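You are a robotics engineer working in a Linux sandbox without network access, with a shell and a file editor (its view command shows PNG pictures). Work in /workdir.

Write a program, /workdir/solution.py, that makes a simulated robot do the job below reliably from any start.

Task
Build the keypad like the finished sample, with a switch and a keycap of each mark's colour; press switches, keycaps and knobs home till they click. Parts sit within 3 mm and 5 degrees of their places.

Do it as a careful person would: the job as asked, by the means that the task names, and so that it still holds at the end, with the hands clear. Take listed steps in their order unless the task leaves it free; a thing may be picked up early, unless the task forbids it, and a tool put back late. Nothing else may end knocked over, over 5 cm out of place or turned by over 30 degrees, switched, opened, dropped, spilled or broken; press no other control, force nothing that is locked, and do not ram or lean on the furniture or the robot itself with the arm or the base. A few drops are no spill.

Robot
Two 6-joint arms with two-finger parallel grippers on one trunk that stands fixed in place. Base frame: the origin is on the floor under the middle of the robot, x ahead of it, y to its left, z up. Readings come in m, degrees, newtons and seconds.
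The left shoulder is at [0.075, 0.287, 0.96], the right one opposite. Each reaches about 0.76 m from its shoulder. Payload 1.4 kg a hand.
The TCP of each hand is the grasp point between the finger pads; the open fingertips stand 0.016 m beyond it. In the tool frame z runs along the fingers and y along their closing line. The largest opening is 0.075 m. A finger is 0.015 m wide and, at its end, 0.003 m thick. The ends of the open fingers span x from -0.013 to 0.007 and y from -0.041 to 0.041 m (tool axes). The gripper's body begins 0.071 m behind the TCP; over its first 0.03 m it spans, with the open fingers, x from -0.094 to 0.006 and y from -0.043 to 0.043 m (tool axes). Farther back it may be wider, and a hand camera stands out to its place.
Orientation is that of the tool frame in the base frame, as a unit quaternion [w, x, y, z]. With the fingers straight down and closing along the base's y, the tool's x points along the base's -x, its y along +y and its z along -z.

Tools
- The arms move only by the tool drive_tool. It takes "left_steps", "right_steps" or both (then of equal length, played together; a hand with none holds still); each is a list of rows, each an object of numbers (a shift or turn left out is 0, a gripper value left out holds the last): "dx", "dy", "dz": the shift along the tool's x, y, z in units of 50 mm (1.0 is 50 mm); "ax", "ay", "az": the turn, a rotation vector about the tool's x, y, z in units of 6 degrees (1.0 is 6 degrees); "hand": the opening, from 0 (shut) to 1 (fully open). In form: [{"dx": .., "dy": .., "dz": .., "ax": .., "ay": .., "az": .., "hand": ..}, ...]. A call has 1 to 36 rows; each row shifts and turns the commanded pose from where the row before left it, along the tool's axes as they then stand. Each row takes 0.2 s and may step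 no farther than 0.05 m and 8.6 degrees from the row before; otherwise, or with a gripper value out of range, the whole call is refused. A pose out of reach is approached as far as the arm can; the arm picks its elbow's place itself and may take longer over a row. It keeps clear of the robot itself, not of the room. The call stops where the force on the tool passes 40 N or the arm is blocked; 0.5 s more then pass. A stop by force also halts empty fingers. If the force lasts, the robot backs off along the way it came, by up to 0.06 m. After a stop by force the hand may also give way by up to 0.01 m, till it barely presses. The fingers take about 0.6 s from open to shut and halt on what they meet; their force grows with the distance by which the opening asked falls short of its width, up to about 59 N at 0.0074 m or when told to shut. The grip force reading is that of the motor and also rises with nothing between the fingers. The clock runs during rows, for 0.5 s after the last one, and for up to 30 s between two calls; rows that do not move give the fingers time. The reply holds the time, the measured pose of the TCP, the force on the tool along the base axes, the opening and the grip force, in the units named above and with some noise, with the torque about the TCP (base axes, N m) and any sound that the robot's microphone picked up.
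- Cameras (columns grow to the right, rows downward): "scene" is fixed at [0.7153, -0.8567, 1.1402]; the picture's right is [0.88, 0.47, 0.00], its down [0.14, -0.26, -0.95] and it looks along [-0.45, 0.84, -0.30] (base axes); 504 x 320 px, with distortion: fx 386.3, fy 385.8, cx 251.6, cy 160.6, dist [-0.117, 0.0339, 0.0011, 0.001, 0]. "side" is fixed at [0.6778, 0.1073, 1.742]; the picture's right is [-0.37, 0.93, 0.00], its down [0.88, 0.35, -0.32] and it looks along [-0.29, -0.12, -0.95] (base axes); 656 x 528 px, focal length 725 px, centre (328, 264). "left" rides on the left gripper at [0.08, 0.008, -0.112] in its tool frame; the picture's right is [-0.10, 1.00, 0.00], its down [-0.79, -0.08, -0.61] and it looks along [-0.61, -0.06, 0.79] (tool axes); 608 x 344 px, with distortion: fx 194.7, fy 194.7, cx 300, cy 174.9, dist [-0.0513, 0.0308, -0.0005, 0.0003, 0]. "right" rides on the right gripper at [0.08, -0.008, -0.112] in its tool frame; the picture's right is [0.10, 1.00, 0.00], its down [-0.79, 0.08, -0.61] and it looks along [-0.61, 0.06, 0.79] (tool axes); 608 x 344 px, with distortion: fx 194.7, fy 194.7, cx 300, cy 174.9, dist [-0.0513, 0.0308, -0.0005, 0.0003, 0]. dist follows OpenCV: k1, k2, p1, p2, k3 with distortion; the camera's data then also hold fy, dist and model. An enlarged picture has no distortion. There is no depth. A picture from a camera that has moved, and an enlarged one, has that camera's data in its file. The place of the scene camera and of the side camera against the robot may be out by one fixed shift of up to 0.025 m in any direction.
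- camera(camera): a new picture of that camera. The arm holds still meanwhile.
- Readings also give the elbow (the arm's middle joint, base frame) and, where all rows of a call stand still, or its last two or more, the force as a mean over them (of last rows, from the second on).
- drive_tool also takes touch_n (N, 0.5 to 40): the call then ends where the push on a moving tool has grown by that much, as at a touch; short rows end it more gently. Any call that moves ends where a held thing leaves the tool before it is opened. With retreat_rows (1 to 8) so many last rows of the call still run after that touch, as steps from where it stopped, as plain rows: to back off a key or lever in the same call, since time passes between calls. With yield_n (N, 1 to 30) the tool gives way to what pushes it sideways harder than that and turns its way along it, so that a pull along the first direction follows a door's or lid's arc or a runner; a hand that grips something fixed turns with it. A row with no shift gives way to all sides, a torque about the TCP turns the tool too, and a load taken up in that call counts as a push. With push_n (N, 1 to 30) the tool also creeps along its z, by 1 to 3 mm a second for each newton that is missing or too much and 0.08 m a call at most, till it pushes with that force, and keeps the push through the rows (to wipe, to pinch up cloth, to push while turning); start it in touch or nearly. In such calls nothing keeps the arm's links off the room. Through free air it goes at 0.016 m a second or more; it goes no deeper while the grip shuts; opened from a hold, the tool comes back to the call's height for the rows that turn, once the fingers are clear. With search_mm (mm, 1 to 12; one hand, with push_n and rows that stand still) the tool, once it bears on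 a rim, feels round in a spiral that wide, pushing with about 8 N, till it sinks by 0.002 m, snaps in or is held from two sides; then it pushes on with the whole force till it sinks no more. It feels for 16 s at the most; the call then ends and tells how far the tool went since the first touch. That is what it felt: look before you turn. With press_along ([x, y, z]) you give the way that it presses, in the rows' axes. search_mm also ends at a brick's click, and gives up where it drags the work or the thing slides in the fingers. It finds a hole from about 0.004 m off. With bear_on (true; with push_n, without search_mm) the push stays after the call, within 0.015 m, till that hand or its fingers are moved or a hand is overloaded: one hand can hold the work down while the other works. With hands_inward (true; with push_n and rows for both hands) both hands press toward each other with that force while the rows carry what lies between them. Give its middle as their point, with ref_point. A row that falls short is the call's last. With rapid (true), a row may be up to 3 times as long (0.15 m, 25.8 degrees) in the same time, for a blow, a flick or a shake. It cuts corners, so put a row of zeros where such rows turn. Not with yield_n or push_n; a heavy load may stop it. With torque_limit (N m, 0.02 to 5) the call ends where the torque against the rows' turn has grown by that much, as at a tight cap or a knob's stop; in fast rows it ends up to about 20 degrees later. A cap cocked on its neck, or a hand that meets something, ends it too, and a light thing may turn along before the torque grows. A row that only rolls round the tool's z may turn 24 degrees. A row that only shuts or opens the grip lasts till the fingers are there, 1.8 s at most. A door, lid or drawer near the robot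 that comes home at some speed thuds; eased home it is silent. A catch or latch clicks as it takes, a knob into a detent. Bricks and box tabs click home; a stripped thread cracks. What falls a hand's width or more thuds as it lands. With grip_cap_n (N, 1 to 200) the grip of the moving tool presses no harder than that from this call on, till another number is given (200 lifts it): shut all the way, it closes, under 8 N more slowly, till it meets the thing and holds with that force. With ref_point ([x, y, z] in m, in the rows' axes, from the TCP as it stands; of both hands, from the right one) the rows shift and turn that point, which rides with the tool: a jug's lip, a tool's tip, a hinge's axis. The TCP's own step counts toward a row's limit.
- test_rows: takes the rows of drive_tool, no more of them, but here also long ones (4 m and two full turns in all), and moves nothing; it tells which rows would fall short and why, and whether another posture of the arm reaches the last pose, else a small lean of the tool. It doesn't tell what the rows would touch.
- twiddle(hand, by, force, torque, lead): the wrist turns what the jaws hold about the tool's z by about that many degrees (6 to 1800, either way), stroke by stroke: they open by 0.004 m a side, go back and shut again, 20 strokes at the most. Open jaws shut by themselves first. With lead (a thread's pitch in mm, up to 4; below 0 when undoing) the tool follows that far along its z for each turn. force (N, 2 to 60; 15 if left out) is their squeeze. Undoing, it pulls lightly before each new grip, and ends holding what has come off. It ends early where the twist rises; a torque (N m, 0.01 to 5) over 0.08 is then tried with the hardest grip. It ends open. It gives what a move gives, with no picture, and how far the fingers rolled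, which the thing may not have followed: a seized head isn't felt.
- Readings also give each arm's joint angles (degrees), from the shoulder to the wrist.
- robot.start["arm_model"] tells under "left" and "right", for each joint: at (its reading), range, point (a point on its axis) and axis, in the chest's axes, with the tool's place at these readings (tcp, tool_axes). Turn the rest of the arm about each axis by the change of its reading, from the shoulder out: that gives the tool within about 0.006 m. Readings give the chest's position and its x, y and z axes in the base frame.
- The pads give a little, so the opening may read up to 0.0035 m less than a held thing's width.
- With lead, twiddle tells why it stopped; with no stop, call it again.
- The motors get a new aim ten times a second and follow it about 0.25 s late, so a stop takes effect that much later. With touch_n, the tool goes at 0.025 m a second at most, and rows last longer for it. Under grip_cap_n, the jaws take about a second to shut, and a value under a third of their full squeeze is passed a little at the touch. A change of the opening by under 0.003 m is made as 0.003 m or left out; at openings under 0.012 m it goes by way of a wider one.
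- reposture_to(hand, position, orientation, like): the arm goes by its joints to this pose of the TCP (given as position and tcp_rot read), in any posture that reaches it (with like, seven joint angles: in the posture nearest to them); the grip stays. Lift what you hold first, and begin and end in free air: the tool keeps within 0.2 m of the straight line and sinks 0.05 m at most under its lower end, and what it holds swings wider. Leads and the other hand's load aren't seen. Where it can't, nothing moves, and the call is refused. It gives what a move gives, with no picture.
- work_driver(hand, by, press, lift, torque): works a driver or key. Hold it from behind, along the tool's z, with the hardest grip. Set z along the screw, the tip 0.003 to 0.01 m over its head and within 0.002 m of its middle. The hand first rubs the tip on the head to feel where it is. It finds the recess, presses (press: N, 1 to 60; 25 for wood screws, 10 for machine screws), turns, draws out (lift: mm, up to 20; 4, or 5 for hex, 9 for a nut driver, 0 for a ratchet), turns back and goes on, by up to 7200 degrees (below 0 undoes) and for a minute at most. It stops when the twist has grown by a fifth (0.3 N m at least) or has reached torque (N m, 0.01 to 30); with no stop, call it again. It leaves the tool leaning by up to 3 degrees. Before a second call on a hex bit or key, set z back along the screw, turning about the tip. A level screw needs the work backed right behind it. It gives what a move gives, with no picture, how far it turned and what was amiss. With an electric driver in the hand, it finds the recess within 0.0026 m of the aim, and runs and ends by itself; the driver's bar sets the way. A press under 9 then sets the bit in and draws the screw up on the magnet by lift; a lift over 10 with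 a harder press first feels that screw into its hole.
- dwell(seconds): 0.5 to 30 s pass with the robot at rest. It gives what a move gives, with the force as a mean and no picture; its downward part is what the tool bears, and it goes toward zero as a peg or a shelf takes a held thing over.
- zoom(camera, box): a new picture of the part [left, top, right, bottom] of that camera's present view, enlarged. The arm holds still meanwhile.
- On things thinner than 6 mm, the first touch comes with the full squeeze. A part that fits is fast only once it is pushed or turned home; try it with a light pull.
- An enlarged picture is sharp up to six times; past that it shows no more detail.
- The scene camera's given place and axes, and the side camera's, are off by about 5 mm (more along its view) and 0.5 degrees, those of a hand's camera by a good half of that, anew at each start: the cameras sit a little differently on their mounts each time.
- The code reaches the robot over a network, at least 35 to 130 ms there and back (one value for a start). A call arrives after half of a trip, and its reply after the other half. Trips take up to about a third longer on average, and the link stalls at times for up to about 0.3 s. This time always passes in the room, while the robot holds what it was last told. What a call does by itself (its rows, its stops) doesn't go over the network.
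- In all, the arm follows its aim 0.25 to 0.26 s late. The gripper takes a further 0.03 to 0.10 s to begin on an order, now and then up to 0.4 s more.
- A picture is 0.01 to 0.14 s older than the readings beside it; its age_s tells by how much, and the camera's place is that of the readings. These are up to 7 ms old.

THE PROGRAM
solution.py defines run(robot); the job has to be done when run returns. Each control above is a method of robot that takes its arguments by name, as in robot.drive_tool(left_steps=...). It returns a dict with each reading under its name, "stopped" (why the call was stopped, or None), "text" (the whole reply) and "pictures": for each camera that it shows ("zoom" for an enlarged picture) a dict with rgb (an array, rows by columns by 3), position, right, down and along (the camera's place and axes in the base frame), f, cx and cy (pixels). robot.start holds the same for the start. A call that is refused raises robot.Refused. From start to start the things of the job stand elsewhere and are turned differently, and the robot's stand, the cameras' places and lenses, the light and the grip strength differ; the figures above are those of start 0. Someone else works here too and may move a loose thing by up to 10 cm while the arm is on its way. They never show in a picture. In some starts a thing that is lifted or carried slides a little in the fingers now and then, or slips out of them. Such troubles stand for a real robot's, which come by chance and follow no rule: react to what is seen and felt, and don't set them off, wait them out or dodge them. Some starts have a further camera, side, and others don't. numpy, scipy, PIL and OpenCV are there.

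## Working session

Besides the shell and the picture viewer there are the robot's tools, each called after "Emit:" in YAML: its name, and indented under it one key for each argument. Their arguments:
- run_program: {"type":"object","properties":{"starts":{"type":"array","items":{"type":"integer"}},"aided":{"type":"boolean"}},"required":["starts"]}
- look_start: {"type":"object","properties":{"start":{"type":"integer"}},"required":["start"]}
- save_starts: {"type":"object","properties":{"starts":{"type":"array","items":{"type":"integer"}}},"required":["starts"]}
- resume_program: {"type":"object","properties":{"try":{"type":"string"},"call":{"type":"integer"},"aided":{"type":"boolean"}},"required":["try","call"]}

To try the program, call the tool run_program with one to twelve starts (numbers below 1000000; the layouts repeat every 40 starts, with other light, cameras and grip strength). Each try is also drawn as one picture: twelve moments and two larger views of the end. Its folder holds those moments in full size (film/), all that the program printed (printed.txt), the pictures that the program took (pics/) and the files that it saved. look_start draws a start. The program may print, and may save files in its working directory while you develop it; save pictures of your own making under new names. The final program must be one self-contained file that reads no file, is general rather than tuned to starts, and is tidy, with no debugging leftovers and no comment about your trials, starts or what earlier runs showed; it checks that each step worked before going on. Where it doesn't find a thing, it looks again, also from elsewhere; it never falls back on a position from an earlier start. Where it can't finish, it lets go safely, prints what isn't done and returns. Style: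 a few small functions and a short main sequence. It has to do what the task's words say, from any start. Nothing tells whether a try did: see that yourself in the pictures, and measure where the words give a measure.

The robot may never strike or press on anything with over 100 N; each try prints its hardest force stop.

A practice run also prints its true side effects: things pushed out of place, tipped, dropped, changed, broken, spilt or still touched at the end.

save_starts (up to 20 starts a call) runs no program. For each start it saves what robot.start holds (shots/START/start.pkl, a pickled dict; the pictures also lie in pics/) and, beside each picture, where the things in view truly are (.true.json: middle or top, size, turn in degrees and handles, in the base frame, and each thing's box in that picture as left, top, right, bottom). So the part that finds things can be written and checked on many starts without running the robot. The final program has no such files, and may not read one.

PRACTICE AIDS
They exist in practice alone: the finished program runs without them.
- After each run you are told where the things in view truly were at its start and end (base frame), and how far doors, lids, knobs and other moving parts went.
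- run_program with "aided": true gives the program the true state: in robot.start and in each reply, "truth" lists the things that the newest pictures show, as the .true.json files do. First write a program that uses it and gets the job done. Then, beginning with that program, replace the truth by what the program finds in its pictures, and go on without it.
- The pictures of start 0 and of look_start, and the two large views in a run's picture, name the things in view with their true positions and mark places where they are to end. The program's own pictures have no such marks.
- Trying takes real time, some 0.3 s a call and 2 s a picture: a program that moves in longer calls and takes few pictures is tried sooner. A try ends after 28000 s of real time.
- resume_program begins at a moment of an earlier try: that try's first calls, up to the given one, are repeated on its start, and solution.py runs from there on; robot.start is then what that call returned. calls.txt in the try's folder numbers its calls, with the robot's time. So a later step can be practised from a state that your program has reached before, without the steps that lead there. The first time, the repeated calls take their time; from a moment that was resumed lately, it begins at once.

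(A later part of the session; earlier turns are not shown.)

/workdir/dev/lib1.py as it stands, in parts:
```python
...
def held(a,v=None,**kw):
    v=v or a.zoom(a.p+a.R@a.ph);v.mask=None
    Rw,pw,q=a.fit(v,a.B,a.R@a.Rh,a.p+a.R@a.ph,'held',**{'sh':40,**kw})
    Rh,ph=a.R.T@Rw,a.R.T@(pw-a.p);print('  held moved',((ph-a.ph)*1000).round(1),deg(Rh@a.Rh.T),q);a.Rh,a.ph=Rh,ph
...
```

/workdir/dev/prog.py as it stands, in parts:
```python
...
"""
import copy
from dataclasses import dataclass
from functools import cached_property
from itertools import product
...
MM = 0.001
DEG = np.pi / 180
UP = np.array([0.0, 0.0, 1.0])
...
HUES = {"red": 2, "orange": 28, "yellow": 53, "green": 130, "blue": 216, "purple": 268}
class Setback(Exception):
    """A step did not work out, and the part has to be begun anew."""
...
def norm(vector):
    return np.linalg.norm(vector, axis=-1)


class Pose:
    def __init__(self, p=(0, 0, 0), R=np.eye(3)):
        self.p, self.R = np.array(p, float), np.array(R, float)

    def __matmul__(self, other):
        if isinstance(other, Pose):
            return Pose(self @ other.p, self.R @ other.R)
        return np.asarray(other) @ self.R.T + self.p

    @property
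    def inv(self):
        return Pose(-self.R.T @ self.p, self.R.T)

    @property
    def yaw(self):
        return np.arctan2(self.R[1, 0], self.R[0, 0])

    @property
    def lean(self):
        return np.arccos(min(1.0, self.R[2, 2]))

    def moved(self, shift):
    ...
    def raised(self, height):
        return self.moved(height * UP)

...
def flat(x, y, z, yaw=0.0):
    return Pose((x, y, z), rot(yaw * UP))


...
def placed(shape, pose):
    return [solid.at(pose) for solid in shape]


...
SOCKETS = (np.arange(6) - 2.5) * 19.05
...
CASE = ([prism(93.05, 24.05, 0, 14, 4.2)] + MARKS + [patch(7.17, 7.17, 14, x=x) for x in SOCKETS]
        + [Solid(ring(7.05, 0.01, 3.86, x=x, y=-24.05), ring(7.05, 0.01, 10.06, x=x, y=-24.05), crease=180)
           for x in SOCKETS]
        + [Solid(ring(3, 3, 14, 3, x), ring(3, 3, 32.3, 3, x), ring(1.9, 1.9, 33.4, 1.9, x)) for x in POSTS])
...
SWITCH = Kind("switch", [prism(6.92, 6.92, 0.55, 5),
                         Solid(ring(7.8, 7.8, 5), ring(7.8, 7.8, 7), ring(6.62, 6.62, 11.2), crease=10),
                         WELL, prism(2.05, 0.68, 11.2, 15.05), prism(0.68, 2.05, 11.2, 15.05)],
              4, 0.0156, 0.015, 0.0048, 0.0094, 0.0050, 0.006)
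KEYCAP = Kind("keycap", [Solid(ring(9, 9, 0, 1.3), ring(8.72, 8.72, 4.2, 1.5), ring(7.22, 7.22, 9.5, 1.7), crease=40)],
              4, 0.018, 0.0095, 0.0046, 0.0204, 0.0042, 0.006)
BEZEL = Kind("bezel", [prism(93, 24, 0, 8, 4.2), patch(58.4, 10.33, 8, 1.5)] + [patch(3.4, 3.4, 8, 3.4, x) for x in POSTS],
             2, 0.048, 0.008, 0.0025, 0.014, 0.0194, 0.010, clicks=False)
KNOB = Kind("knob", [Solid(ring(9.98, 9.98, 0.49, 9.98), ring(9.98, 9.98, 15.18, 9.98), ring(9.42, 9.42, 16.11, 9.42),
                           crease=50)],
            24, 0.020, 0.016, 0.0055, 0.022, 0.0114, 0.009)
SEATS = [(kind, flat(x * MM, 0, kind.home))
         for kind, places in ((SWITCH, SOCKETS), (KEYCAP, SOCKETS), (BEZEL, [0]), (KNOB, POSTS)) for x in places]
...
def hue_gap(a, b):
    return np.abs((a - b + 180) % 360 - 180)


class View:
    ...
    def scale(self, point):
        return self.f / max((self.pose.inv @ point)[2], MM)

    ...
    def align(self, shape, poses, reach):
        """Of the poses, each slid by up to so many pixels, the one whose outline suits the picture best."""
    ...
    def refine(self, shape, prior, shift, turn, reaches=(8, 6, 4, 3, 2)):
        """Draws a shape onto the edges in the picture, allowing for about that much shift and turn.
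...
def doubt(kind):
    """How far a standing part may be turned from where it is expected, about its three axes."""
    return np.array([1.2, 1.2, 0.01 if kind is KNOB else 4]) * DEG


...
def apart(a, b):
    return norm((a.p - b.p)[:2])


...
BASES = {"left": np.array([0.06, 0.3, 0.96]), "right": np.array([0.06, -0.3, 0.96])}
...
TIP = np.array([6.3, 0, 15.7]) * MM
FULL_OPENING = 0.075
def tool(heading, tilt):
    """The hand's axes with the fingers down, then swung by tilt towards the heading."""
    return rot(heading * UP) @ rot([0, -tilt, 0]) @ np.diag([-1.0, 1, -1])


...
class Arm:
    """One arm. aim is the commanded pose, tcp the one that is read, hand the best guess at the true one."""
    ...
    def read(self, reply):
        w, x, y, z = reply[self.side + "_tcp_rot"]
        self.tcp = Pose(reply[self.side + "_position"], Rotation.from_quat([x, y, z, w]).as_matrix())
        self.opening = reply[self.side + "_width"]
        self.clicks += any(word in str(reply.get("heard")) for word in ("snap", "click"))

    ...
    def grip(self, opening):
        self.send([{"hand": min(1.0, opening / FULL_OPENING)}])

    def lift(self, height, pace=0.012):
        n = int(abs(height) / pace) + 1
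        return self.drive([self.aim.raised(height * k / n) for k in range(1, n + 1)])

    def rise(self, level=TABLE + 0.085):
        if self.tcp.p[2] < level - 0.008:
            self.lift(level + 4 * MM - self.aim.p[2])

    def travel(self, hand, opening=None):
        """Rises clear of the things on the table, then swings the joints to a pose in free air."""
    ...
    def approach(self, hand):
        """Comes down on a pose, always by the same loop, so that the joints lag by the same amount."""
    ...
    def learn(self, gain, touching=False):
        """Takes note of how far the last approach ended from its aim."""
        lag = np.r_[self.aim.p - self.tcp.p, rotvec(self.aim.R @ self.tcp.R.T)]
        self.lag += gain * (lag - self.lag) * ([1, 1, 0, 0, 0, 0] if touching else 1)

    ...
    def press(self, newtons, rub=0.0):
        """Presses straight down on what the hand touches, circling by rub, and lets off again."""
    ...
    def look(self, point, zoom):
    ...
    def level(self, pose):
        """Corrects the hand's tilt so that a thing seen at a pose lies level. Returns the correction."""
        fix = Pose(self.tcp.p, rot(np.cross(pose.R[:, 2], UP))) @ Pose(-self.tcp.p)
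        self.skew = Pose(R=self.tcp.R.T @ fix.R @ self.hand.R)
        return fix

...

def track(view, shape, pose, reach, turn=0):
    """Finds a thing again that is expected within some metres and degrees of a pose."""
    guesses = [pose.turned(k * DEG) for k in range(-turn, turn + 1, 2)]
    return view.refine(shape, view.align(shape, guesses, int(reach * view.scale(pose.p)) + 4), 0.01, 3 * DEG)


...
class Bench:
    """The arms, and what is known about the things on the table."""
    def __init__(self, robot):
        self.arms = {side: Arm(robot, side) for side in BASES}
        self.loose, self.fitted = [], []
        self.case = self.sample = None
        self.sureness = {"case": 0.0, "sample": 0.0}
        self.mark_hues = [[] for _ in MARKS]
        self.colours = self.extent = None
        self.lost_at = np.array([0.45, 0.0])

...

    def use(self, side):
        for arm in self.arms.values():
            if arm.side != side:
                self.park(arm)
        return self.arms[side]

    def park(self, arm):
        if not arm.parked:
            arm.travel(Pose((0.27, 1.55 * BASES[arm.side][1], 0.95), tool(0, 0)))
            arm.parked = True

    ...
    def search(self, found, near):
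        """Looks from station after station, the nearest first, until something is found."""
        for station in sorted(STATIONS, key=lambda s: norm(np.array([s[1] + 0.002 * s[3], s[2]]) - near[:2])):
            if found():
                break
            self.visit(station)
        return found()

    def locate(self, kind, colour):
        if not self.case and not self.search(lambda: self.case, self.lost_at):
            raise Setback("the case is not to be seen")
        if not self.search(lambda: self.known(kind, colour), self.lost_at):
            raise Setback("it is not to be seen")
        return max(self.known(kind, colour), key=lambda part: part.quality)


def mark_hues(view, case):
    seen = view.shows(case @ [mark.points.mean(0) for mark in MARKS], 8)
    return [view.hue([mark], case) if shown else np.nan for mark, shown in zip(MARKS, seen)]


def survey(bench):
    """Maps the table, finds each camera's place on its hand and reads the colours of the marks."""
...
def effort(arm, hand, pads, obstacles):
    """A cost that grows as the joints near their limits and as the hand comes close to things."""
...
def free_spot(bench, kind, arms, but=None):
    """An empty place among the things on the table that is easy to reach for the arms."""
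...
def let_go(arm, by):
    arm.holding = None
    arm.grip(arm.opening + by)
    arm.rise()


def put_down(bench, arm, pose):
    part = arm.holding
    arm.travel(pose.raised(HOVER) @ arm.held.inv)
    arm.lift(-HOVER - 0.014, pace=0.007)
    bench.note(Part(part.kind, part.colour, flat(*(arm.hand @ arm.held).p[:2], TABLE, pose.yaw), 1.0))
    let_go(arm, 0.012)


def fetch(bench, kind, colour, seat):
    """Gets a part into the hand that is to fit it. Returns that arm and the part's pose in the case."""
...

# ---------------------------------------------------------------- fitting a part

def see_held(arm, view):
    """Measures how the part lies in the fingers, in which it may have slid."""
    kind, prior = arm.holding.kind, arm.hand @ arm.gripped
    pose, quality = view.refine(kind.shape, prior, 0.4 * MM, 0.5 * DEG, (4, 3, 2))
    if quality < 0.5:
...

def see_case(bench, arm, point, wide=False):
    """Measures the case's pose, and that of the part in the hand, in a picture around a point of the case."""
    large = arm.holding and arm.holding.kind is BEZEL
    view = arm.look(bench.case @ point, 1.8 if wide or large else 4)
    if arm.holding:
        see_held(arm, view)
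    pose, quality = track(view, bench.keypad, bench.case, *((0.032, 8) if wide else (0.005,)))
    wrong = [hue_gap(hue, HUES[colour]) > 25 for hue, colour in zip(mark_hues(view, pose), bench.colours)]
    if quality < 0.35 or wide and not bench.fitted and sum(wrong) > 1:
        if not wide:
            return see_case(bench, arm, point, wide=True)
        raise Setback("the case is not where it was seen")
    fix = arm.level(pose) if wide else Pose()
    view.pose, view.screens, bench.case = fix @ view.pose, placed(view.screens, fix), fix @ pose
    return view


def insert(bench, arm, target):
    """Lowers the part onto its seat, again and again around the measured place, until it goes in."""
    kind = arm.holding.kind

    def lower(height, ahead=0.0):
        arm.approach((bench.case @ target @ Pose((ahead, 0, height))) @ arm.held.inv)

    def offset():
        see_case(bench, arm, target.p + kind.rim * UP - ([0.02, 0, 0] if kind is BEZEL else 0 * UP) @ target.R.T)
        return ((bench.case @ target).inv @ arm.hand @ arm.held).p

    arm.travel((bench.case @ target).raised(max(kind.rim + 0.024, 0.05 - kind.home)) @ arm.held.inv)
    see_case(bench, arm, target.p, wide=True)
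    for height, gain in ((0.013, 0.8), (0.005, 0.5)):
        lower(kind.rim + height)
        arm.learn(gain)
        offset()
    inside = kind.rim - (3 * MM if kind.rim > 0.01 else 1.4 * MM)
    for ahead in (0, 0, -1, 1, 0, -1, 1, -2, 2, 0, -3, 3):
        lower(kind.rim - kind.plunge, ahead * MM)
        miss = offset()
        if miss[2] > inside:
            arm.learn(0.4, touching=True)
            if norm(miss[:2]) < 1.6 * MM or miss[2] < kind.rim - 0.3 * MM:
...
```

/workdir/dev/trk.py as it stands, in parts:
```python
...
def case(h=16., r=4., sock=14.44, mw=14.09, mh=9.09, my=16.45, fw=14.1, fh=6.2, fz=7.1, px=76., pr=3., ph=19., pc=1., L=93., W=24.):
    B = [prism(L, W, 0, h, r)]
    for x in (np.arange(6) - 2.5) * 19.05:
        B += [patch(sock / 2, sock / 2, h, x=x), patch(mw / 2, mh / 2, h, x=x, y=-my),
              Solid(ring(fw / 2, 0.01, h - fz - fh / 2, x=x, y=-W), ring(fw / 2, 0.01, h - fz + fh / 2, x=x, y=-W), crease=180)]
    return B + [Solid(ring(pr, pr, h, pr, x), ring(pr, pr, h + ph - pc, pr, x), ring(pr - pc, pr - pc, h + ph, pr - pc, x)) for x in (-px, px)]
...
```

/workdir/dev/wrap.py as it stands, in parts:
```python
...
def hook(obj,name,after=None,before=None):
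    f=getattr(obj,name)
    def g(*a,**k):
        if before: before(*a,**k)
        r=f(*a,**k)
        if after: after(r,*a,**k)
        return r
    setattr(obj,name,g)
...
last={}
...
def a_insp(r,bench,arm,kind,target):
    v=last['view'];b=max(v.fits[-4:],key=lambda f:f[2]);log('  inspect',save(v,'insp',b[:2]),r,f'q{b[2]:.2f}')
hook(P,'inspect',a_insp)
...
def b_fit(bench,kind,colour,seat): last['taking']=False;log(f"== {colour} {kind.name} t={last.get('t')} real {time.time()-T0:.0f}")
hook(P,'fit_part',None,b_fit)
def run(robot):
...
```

View /workdir/view/g.png

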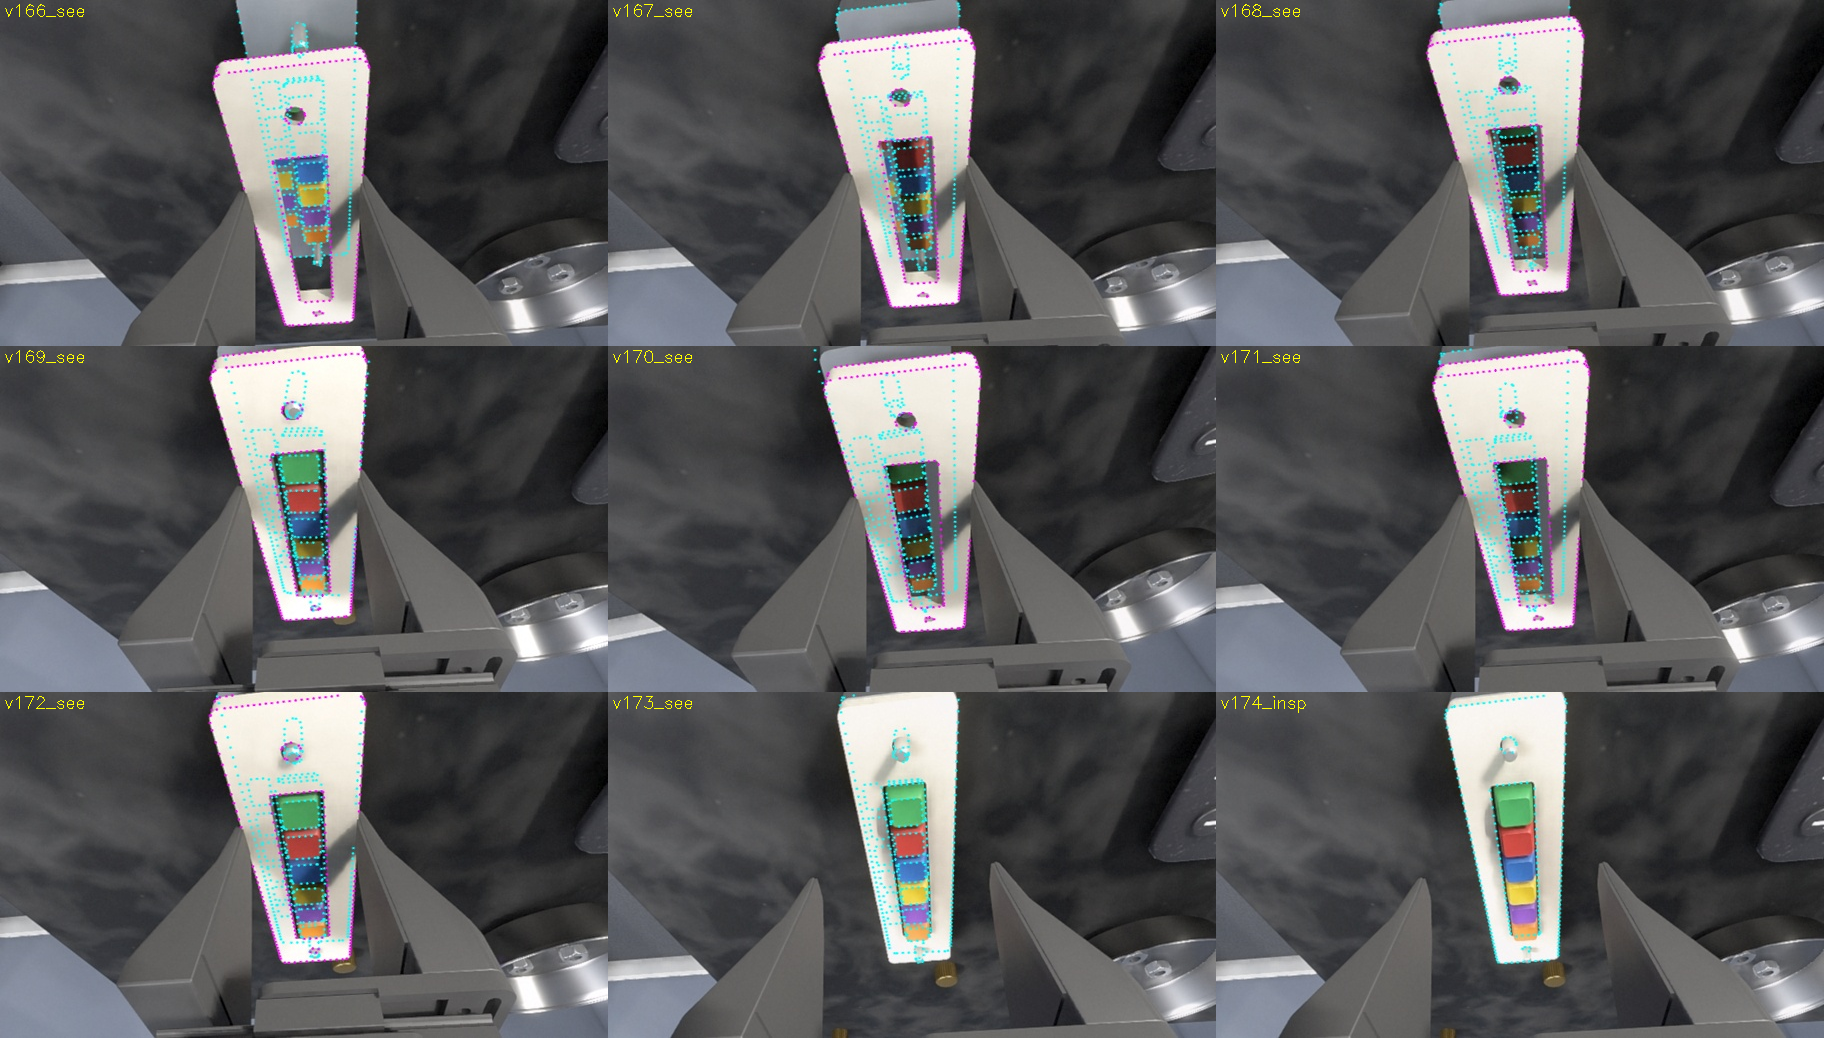

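```bash
cd /workdir/dev; cp -r src src_023; python3 - <<'EOF'
import re
p='src/g_job.py';s=open(p).read()
i=s.index('def see_case(');
s=s[:i]+'''def see_case(bench, arm, point, wide=False):
    """Measures the case's pose, and that of the part in the hand, in a picture around a point of the case."""
    hidden = bool(arm.holding) and arm.holding.kind is BEZEL
    view = arm.look(bench.case @ point, 1.8 if wide or hidden else 4)
    if arm.holding:
        see_held(arm, view)
    if wide:
        pose, quality = track(view, bench.keypad, bench.case, 0.032, 8)
    else:
        pose, quality = track(view, bench.keypad, bench.case, 0.005, sway=(0.03 if hidden else 1.5) * DEG)
    wrong = [hue_gap(hue, HUES[colour]) > 25 for hue, colour in zip(mark_hues(view, pose), bench.colours)]
    if quality < 0.35 or wide and not hidden and sum(wrong) > 2 and len(bench.fitted) < len(SOCKETS):
        if not wide:
            return see_case(bench, arm, point, wide=True)
        bench.lose_case()
        raise Setback("the case is not where it was seen")
    fix = arm.level(pose) if wide else Pose()
    view.pose, view.screens, bench.case = fix @ view.pose, placed(view.screens, fix), fix @ pose
    return view


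def insert(bench, arm, target):
    """Lowers the part onto its seat, again and again around the measured place, until it goes in."""
    kind = arm.holding.kind
    sight = target @ [-0.02 if kind is BEZEL else 0, 0, kind.rim]
    inside = kind.rim - (3 * MM if kind.rim > 0.01 else 1.4 * MM)

    def lower(height, ahead=0.0):
        arm.approach((bench.case @ target @ Pose((ahead, 0, height))) @ arm.held.inv)

    def offset():
        if ((bench.case @ target).inv @ arm.hand @ arm.held).p[2] > inside - 3 * MM:
            see_case(bench, arm, sight)
        return ((bench.case @ target).inv @ arm.hand @ arm.held).p

    aside = Pose((0, 0.045 if kind is BEZEL else 0, max(kind.rim + 0.024, 0.05 - kind.home)))
    arm.travel(bench.case @ target @ aside @ arm.held.inv)
    see_case(bench, arm, target.p, wide=True)
    for height, gain in ((0.013, 0.8), (0.005, 0.5)):
        lower(kind.rim + height)
        arm.learn(gain)
        offset()
    for ahead in (0, 0, -1, 1, 0, -1, 1, -2, 2, 0, -3, 3):
        lower(kind.rim - kind.plunge, ahead * MM)
        miss = offset()
        if miss[2] > inside:
            arm.learn(0.4, touching=True)
            if norm(miss[:2]) < 1.6 * MM or miss[2] < kind.rim - 0.3 * MM:
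                arm.press(3.5, rub=0.003)
                miss = offset()
        if miss[2] < inside and norm(miss[:2]) < 3 * MM:
            arm.lift(-max(0.0, miss[2]) - 2 * MM, pace=0.004)
            return
    raise Setback("it does not go in")


def press_until_click(arm, before, forces):
    for newtons in forces:
        if arm.clicks == before:
            arm.press(newtons)


def set_in(bench, kind, colour, seat):
    """Fetches a part, presses it into its seat and lets go. Returns the arm and the part's pose in the case."""
    arm, target = fetch(bench, kind, colour, seat)
    before = arm.clicks
    insert(bench, arm, target)
    press_until_click(arm, before, {SWITCH: (9, 14), BEZEL: (4,)}.get(kind, FORCES))
    let_go(arm, 0.004 if kind.turns == 4 else 0.01)
    arm.grip(FULL_OPENING if kind is BEZEL else 0.04)
    return arm, target


def inspect(bench, arm, kind, target):
    """The pose of a part against its seat, or None if it is not there."""
    if kind is BEZEL:
        pose, quality = track(arm.look(bench.case @ target.p, 1.8), kind.shape, bench.case @ target, 0.005)
        return (bench.case @ target).inv @ pose if quality > 0.5 else None
    view = see_case(bench, arm, target.p)
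    tall = [solid for other, pose in bench.fitted if other in (KEYCAP, KNOB) for solid in placed(other.shape, pose)]
    view.screens += placed(tall + CASE[:1], bench.case)
    seat = bench.case @ target
    fits = [view.refine(kind.shape, seat.raised(height * MM), np.array([0.5, 0.5, 2]) * MM, doubt(kind), (6, 4, 3, 2))
            for height in (0, 1.5, 4, 8)]
    pose, quality = max(fits, key=lambda fit: fit[1])
    return seat.inv @ pose if quality > 0.4 else None


def poke(bench, kind, target):
    """Presses a part home with the closed fingertips. Returns the arm that did."""
    top = target.p + kind.height * UP
    arm, hand = choose_poke(bench, top)
    bench.use(arm.side).travel((bench.case @ hand).raised(0.04), 0)
    see_case(bench, arm, top, wide=True)
    for height in (0.014, 0.007):
        arm.approach((bench.case @ hand).raised(height))
        arm.learn(0.7)
        see_case(bench, arm, top)
    before = arm.clicks
    arm.approach((bench.case @ hand).raised(-0.003))
    press_until_click(arm, before, FORCES)
    arm.rise()
    arm.grip(0.04)
    return arm


# ---------------------------------------------------------------- the job

def build(bench, kind, colour, seat):
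    """Fits one part, beginning anew after a setback. Returns what is amiss with it in the end, if anything."""
    before, target, pokes, fault = bench.clicks, None, 0, None
    for _ in range(10):
        try:
            if target:
                bench.find_case()
                pokes, arm = pokes + 1, poke(bench, kind, target)
            else:
                arm, target = set_in(bench, kind, colour, seat)
            pose = inspect(bench, arm, kind, target)
            clicked = bench.clicks > before
            if not pose and not clicked:
                target = None
                raise Setback("it is not in its seat")
            if clicked or not kind.clicks or pokes >= 3:
                bench.fitted.append((kind, target))
                return "it did not click" if kind.clicks and not clicked else None
        except (Setback, bench.robot.Refused) as setback:
            fault = str(setback)
            print(f"{colour} {kind.name}: {fault}")
            free_hands(bench)
    return fault


def free_hands(bench):
    """Raises the hands, and sets what they hold down on an empty place of the table."""
    for arm in bench.arms.values():
        with suppress(Setback, bench.robot.Refused):
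            if not arm.parked:
                bench.lost_at = arm.hand.p
                arm.rise()
            if arm.holding:
                bench.find_case()
                spot = free_spot(bench, arm.holding.kind, [arm])
                reach = spot - BASES[arm.side]
                put_down(bench, bench.use(arm.side), flat(*spot, np.arctan2(reach[1], reach[0])))


def assemble(bench):
    colours = bench.colours * 2 + ["white", "brass", "brass"]
    for (kind, seat), colour in zip(SEATS, colours):
        needed = [place for other, place in SEATS if other is BENEATH.get(kind)
                  and (BEZEL in (kind, other) or apart(place, seat) < MM)]
        there = [pose for other, pose in bench.fitted if other is BENEATH.get(kind)]
        ready = kind is BEZEL or all(any(apart(place, pose) < MM for pose in there) for place in needed)
        fault = build(bench, kind, colour, seat) if ready else "the part beneath it is missing"
        if fault:
            print(f"Not done: {colour} {kind.name} ({fault})")


def run(robot):
    bench = Bench(robot)
    try:
        survey(bench)
        assemble(bench)
    except (Setback, robot.Refused) as setback:
        print(f"Not done: the keypad ({setback})")
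    free_hands(bench)
    for arm in bench.arms.values():
        with suppress(Setback, robot.Refused):
            bench.park(arm)
'''
s=s.replace('''# ---------------------------------------------------------------- fitting a part
''','''# ---------------------------------------------------------------- fitting a part

FORCES = (9, 16, 22, 28)
BENEATH = {KEYCAP: SWITCH, KNOB: BEZEL}

''')
open(p,'w').write(s)

p='src/f_plan.py';s=open(p).read()
s=s.rstrip('\n')+'''


def choose_poke(bench, point):
    """The arm, and the hand's pose in the case's frame, that suit best for pressing on a point of the case."""
    obstacles, ways = bench.obstacles(case=False), []
    for arm, swerve, tilt in product(bench.arms.values(), range(-45, 46, 15), range(8, 46, 4)):
        reach = bench.case @ point - BASES[arm.side]
        R = tool(np.arctan2(reach[1], reach[0]) + swerve * DEG - bench.case.yaw, tilt * DEG)
        hand = Pose(point - R @ (TIP - [1.5 * MM, 0, 0]), R)
        cost = effort(arm, bench.case @ hand, np.zeros((0, 3)), obstacles) + 0.3 * (tilt / 10) ** 2 + abs(swerve) / 15
        ways.append((cost, arm, hand))
    return min(ways, key=lambda way: way[0])[1:]


'''
open(p,'w').write(s)

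p='src/e_bench.py';s=open(p).read()
s=s.replace('''def track(view, shape, pose, reach, turn=0):''','''def track(view, shape, pose, reach, turn=0, sway=3 * DEG):''')
s=s.replace('''    return view.refine(shape, view.align(shape, guesses, int(reach * view.scale(pose.p)) + 4), 0.01, 3 * DEG)''',
'''    guess = view.align(shape, guesses, int(reach * view.scale(pose.p)) + 4)
    if not turn:
        guess = Pose(guess.p, pose.R)
    return view.refine(shape, guess, 0.01, np.array([sway, sway, 3 * DEG]))''')
s=s.replace('''        self.arms = {side: Arm(robot, side) for side in BASES}
''','''        self.robot, self.arms = robot, {side: Arm(robot, side) for side in BASES}
''')
s=s.replace('''    def use(self, side):''','''    @property
    def clicks(self):
        return sum(arm.clicks for arm in self.arms.values())

    def use(self, side):''')
s=s.replace('''    def locate(self, kind, colour):
        if not self.case and not self.search(lambda: self.case, self.lost_at):
            raise Setback("the case is not to be seen")
''','''    def lose_case(self):
        self.lost_at, self.case, self.sureness["case"] = self.case.p, None, 0.0

    def find_case(self):
        if not self.search(lambda: self.case, self.lost_at):
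            raise Setback("the case is not to be seen")

    def locate(self, kind, colour):
        self.find_case()
''')
open(p,'w').write(s)
p='src/a_head.py';s=open(p).read()
s=s.replace('import copy\n','import copy\nfrom contextlib import suppress\n')
open(p,'w').write(s)

p='wrap.py';s=open(p).read()
s=s.replace("hook(P,'fit_part',None,b_fit)","hook(P,'set_in',None,b_fit)")
s=s.replace("v=last['view'];b=max(v.fits[-4:],key=lambda f:f[2])","v=last['view'];b=max(v.fits[-4:],key=lambda f:f[2])")
open(p,'w').write(s)
EOF
sh mk.sh; python3 -c "import wrap"; sed -n 1,12p src/e_bench.py | head -0; grep -n "def track" -A8 prog.py
```

```text
630:def track(view, shape, pose, reach, turn=0, sway=3 * DEG):
631-    """Finds a thing again that is expected within some metres and degrees of a pose."""
632-    guesses = [pose.turned(k * DEG) for k in range(-turn, turn + 1, 2)]
633-    guess = view.align(shape, guesses, int(reach * view.scale(pose.p)) + 4)
634-    if not turn:
635-        guess = Pose(guess.p, pose.R)
636-    return view.refine(shape, guess, 0.01, np.array([sway, sway, 3 * DEG]))
637-
638-
```

Emit:
run_program:
  starts: [1,6,14,31]

```text
start 1: the program did not end by itself; ended at 54 s after 25 calls; force stops 0; side effects: none; picture: runs/024_start1/film.png
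truly, at the start (base frame, m): keypad case middle [0.562, 0.032, 0.768], turned -78.0 degrees; keypad bezel middle [0.405, 0.07, 0.754], turned -90.0 degrees; green key switch middle [0.359, 0.242, 0.758], turned -105.0 degrees; green keycap middle [0.601, -0.159, 0.755], turned 135.0 degrees; red key switch middle [0.404, 0.327, 0.758], turned -60.0 degrees; red keycap middle [0.485, 0.135, 0.755], turned 115.0 degrees; blue key switch middle [0.482, -0.005, 0.758], turned 56.0 degrees; blue keycap middle [0.434, 0.21, 0.755], turned 73.0 degrees; yellow key switch middle [0.356, 0.117, 0.758], turned -78.0 degrees; yellow keycap middle [0.471, 0.036, 0.755], turned 120.0 degrees; purple key switch middle [0.537, 0.186, 0.758], turned -90.0 degrees; purple keycap middle [0.514, -0.116, 0.755], turned -35.0 degrees; orange key switch middle [0.36, 0.402, 0.758], turned -118.0 degrees; orange keycap middle [0.441, -0.08, 0.755], turned 59.0 degrees; brass knob middle [0.469, 0.089, 0.758], turned -150.0 degrees; brass knob middle [0.357, -0.054, 0.758], turned 29.0 degrees
truly, at the end (base frame, m): keypad case middle [0.562, 0.032, 0.768], turned -78.0 degrees; keypad bezel middle [0.405, 0.07, 0.754], turned -90.0 degrees; green key switch middle [0.35, 0.332, 0.758], turned -101.0 degrees; green keycap middle [0.601, -0.159, 0.755], turned 135.0 degrees; red key switch middle [0.404, 0.327, 0.758], turned -60.0 degrees; red keycap middle [0.485, 0.135, 0.755], turned 115.0 degrees; blue key switch middle [0.482, -0.005, 0.758], turned 56.0 degrees; blue keycap middle [0.434, 0.21, 0.755], turned 73.0 degrees; yellow key switch middle [0.356, 0.117, 0.758], turned -78.0 degrees; yellow keycap middle [0.471, 0.036, 0.755], turned 120.0 degrees; purple key switch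 middle [0.537, 0.186, 0.758], turned -90.0 degrees; purple keycap middle [0.514, -0.116, 0.755], turned -35.0 degrees; orange key switch middle [0.36, 0.402, 0.758], turned -118.0 degrees; orange keycap middle [0.441, -0.08, 0.755], turned 59.0 degrees; brass knob middle [0.469, 0.089, 0.758], turned -150.0 degrees; brass knob middle [0.357, -0.054, 0.758], turned 29.0 degrees

start 6: the program ran to its end; ended at 2272 s after 949 calls; force stops 0; side effects: kp bezel is still touched; picture: runs/024_start6/film.png
truly, at the start (base frame, m): keypad case middle [0.574, -0.115, 0.768], turned -85.0 degrees; keypad bezel middle [0.378, 0.127, 0.754], turned 83.0 degrees; green key switch middle [0.582, 0.022, 0.758], turned 74.0 degrees; green keycap middle [0.502, 0.062, 0.755], turned -70.0 degrees; red key switch middle [0.448, 0.227, 0.758], turned 85.0 degrees; red keycap middle [0.489, -0.154, 0.755], turned 64.0 degrees; blue key switch middle [0.356, -0.055, 0.758], turned -134.0 degrees; blue keycap middle [0.361, -0.141, 0.755], turned 179.0 degrees; yellow key switch middle [0.457, -0.099, 0.758], turned 105.0 degrees; yellow keycap middle [0.422, -0.016, 0.755], turned -74.0 degrees; purple key switch middle [0.405, 0.27, 0.758], turned -171.0 degrees; purple keycap middle [0.437, -0.236, 0.755], turned -65.0 degrees; orange key switch middle [0.547, 0.058, 0.758], turned -19.0 degrees; orange keycap middle [0.406, -0.061, 0.755], turned 13.0 degrees; brass knob middle [0.404, -0.162, 0.758], turned 72.0 degrees; brass knob middle [0.594, -0.246, 0.758], turned 60.0 degrees
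truly, at the end (base frame, m): keypad case middle [0.573, -0.115, 0.768], turned -87.0 degrees; keypad bezel middle [0.079, -0.071, 0.86], turned -96.0 degrees; green key switch middle [0.57, -0.067, 0.769], turned 2.0 degrees; green keycap middle [0.57, -0.067, 0.777], turned -87.0 degrees; red key switch middle [0.571, -0.086, 0.769], turned 3.0 degrees; red keycap middle [0.571, -0.086, 0.777], turned 3.0 degrees; blue key switch middle [0.572, -0.105, 0.77], turned -177.0 degrees; blue keycap middle [0.572, -0.105, 0.779], turned -176.0 degrees; yellow key switch middle [0.573, -0.124, 0.769], turned 93.0 degrees; yellow keycap middle [0.573, -0.124, 0.777], turned -85.0 degrees; purple key switch middle [0.574, -0.143, 0.769], turned 93.0 degrees; purple keycap middle [0.574, -0.143, 0.777], turned -86.0 degrees; orange key switch middle [0.575, -0.162, 0.769], turned -87.0 degrees; orange keycap middle [0.575, -0.162, 0.777], turned 3.0 degrees; brass knob middle [0.404, -0.162, 0.758], turned 72.0 degrees; brass knob middle [0.594, -0.246, 0.758], turned 60.0 degrees
white bezel: it does not go in
white bezel: it is not to be seen
white bezel: it is not to be seen
white bezel: it is not to be seen
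white bezel: it is not to be seen
white bezel: it is not to be seen
white bezel: it is not to be seen
white bezel: it is not to be seen
white bezel: it is not to be seen
white bezel: it is not to be seen
Not done: white bezel (it is not to be seen)
Not done: brass knob (the part beneath it is missing)
Not done: brass knob (the part beneath it is missing)
{'calls': 588, 'relay': 7.0, 'poke': 6, 'stops': 1} real 1998

start 14: the program ran to its end; ended at 3523 s after 1687 calls; force stops 0; side effects: none; picture: runs/024_start14/film.png
truly, at the start (base frame, m): keypad case middle [0.592, -0.068, 0.768], turned -170.0 degrees; keypad bezel middle [0.513, -0.146, 0.754], turned 0.0 degrees; green key switch middle [0.409, 0.077, 0.758], turned -101.0 degrees; green keycap middle [0.509, -0.307, 0.755], turned 78.0 degrees; red key switch middle [0.401, 0.22, 0.758], turned 116.0 degrees; red keycap middle [0.634, -0.331, 0.755], turned 154.0 degrees; blue key switch middle [0.413, 0.148, 0.758], turned 117.0 degrees; blue keycap middle [0.418, -0.031, 0.755], turned -161.0 degrees; yellow key switch middle [0.565, 0.014, 0.758], turned 167.0 degrees; yellow keycap middle [0.488, 0.037, 0.755], turned 19.0 degrees; purple key switch middle [0.475, 0.092, 0.758], turned 128.0 degrees; purple keycap middle [0.549, -0.305, 0.755], turned 94.0 degrees; orange key switch middle [0.503, -0.228, 0.758], turned 75.0 degrees; orange keycap middle [0.645, -0.149, 0.755], turned 113.0 degrees; brass knob middle [0.458, -0.077, 0.758], turned -144.0 degrees; brass knob middle [0.62, -0.219, 0.758], turned 78.0 degrees
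truly, at the end (base frame, m): keypad case middle [0.585, -0.072, 0.768], turned -172.0 degrees; keypad bezel middle [0.585, -0.06, 0.787], turned -1.0 degrees; green key switch middle [0.559, -0.253, 0.758], turned -174.0 degrees; green keycap middle [0.509, -0.307, 0.755], turned 78.0 degrees; red key switch middle [0.61, -0.049, 0.774], turned 104.0 degrees; red keycap middle [0.634, -0.331, 0.755], turned 154.0 degrees; blue key switch middle [0.595, -0.071, 0.769], turned 98.0 degrees; blue keycap middle [0.595, -0.071, 0.777], turned -173.0 degrees; yellow key switch middle [0.576, -0.073, 0.769], turned -171.0 degrees; yellow keycap middle [0.576, -0.073, 0.777], turned 8.0 degrees; purple key switch middle [0.557, -0.076, 0.769], turned 99.0 degrees; purple keycap middle [0.557, -0.076, 0.777], turned 98.0 degrees; orange key switch middle [0.538, -0.079, 0.769], turned 9.0 degrees; orange keycap middle [0.538, -0.079, 0.777], turned 99.0 degrees; brass knob middle [0.491, -0.164, 0.758], turned -109.0 degrees; brass knob middle [0.62, -0.219, 0.758], turned 78.0 degrees
green switch: it does not go in
green switch: it does not go in
green switch: it does not go in
green switch: it does not go in
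green switch: it does not go in
green switch: it does not go in
green switch: it does not go in
green switch: it does not go in
green switch: it does not go in
green switch: it does not go in
Not done: green switch (it does not go in)
red switch: it is not in its seat
red switch: it is not to be seen
red switch: it is not to be seen
red switch: it is not to be seen
red switch: it is not to be seen
red switch: it is not to be seen
red switch: it is not to be seen
red switch: it is not to be seen
red switch: it is not to be seen
red switch: it is not to be seen
Not done: red switch (it is not to be seen)
Not done: green keycap (the part beneath it is missing)
Not done: red keycap (the part beneath it is missing)
yellow keycap: it does not go in
brass knob: the case is not where it was seen
brass knob: the case is not where it was seen
brass knob: it is not where it was seen
brass knob: it is not where it was seen
brass knob: it is not where it was seen
brass knob: it is not where it was seen
brass knob: it is not where it was seen
brass knob: it is not where it was seen
brass knob: it is not where it was seen
brass knob: it is not where it was seen
Not done: brass knob (it is not where it was seen)
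brass knob: it is not where it was seen
brass knob: it is not where it was seen
brass knob: it is not where it was seen
brass knob: it is not where it was seen
brass knob: it is not where it was seen
brass knob: it is not where it was seen
brass knob: it is not where it was seen
brass knob: it is not where it was seen
brass knob: it is not where it was seen
brass knob: it is not where it was seen
Not done: brass knob (it is not where it was seen)
{'calls': 971, 'poke': 4, 'relay': 0.5} real 2678

start 31: the program ran to its end; ended at 2520 s after 1562 calls; force stops 0; side effects: none; picture: runs/024_start31/film.png
truly, at the start (base frame, m): keypad case middle [0.616, -0.015, 0.768], turned -77.0 degrees; keypad bezel middle [0.455, -0.03, 0.754], turned -90.0 degrees; green key switch middle [0.386, 0.085, 0.758], turned -104.0 degrees; green keycap middle [0.653, -0.193, 0.755], turned 92.0 degrees; red key switch middle [0.38, -0.042, 0.758], turned -91.0 degrees; red keycap middle [0.525, -0.13, 0.755], turned -12.0 degrees; blue key switch middle [0.493, 0.287, 0.758], turned -62.0 degrees; blue keycap middle [0.462, -0.168, 0.755], turned -16.0 degrees; yellow key switch middle [0.489, 0.151, 0.758], turned 82.0 degrees; yellow keycap middle [0.519, -0.184, 0.755], turned -13.0 degrees; purple key switch middle [0.483, 0.201, 0.758], turned -15.0 degrees; purple keycap middle [0.537, -0.024, 0.755], turned 176.0 degrees; orange key switch middle [0.544, 0.034, 0.758], turned -74.0 degrees; orange keycap middle [0.564, -0.316, 0.755], turned 74.0 degrees; brass knob middle [0.615, -0.142, 0.758], turned -47.0 degrees; brass knob middle [0.452, -0.241, 0.758], turned 41.0 degrees
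truly, at the end (base frame, m): keypad case middle [0.616, -0.011, 0.768], turned -76.0 degrees; keypad bezel middle [0.503, -0.004, 0.754], turned -95.0 degrees; green key switch middle [0.605, 0.035, 0.77], turned -167.0 degrees; green keycap middle [0.605, 0.035, 0.779], turned 103.0 degrees; red key switch middle [0.609, 0.017, 0.77], turned -76.0 degrees; red keycap middle [0.609, 0.017, 0.779], turned -75.0 degrees; blue key switch middle [0.613, -0.002, 0.77], turned -165.0 degrees; blue keycap middle [0.613, -0.002, 0.779], turned -74.0 degrees; yellow key switch middle [0.618, -0.02, 0.77], turned 14.0 degrees; yellow keycap middle [0.519, -0.184, 0.755], turned -13.0 degrees; purple key switch middle [0.622, -0.039, 0.769], turned -166.0 degrees; purple keycap middle [0.537, -0.024, 0.755], turned 176.0 degrees; orange key switch middle [0.627, -0.057, 0.769], turned -77.0 degrees; orange keycap middle [0.564, -0.316, 0.755], turned 74.0 degrees; brass knob middle [0.615, -0.142, 0.758], turned -47.0 degrees; brass knob middle [0.452, -0.241, 0.758], turned 41.0 degrees
blue keycap: it slipped out of the fingers
blue keycap: it is not where it was seen
blue keycap: it is not where it was seen
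blue keycap: it is not where it was seen
blue keycap: it is not to be seen
blue keycap: it is not to be seen
blue keycap: it is not to be seen
blue keycap: it is not to be seen
blue keycap: it is not to be seen
blue keycap: it is not to be seen
Not done: blue keycap (it is not to be seen)
yellow keycap: it is not where it was seen
yellow keycap: it is not where it was seen
yellow keycap: it is not where it was seen
yellow keycap: it is not where it was seen
yellow keycap: it is not where it was seen
yellow keycap: it is not where it was seen
yellow keycap: it is not where it was seen
yellow keycap: it is not where it was seen
yellow keycap: it is not where it was seen
yellow keycap: it is not where it was seen
Not done: yellow keycap (it is not where it was seen)
purple keycap: it is not where it was seen
purple keycap: it is not where it was seen
purple keycap: it is not where it was seen
purple keycap: it is not where it was seen
purple keycap: it is not where it was seen
purple keycap: it is not where it was seen
purple keycap: it is not where it was seen
purple keycap: it is not where it was seen
purple keycap: it is not where it was seen
purple keycap: it is not where it was seen
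Not done: purple keycap (it is not where it was seen)
orange keycap: it is not where it was seen
orange keycap: it is not where it was seen
orange keycap: it is not where it was seen
orange keycap: it is not where it was seen
orange keycap: it is not where it was seen
orange keycap: it is not where it was seen
orange keycap: it is not where it was seen
orange keycap: it is not where it was seen
orange keycap: it is not where it was seen
orange keycap: it is not where it was seen
Not done: orange keycap (it is not where it was seen)
white bezel: it is not where it was seen
white bezel: it is not where it was seen
white bezel: it is not where it was seen
white bezel: it is not where it was seen
white bezel: it is not where it was seen
white bezel: it is not where it was seen
white bezel: it is not where it was seen
white bezel: it is not where it was seen
white bezel: it is not where it was seen
white bezel: it is not where it was seen
Not done: white bezel (it is not where it was seen)
Not done: brass knob (the part beneath it is missing)
Not done: brass knob (the part beneath it is missing)
{'calls': 948, 'poke': 15, 'relay': 2.5, 'stops': 1} real 1857
```

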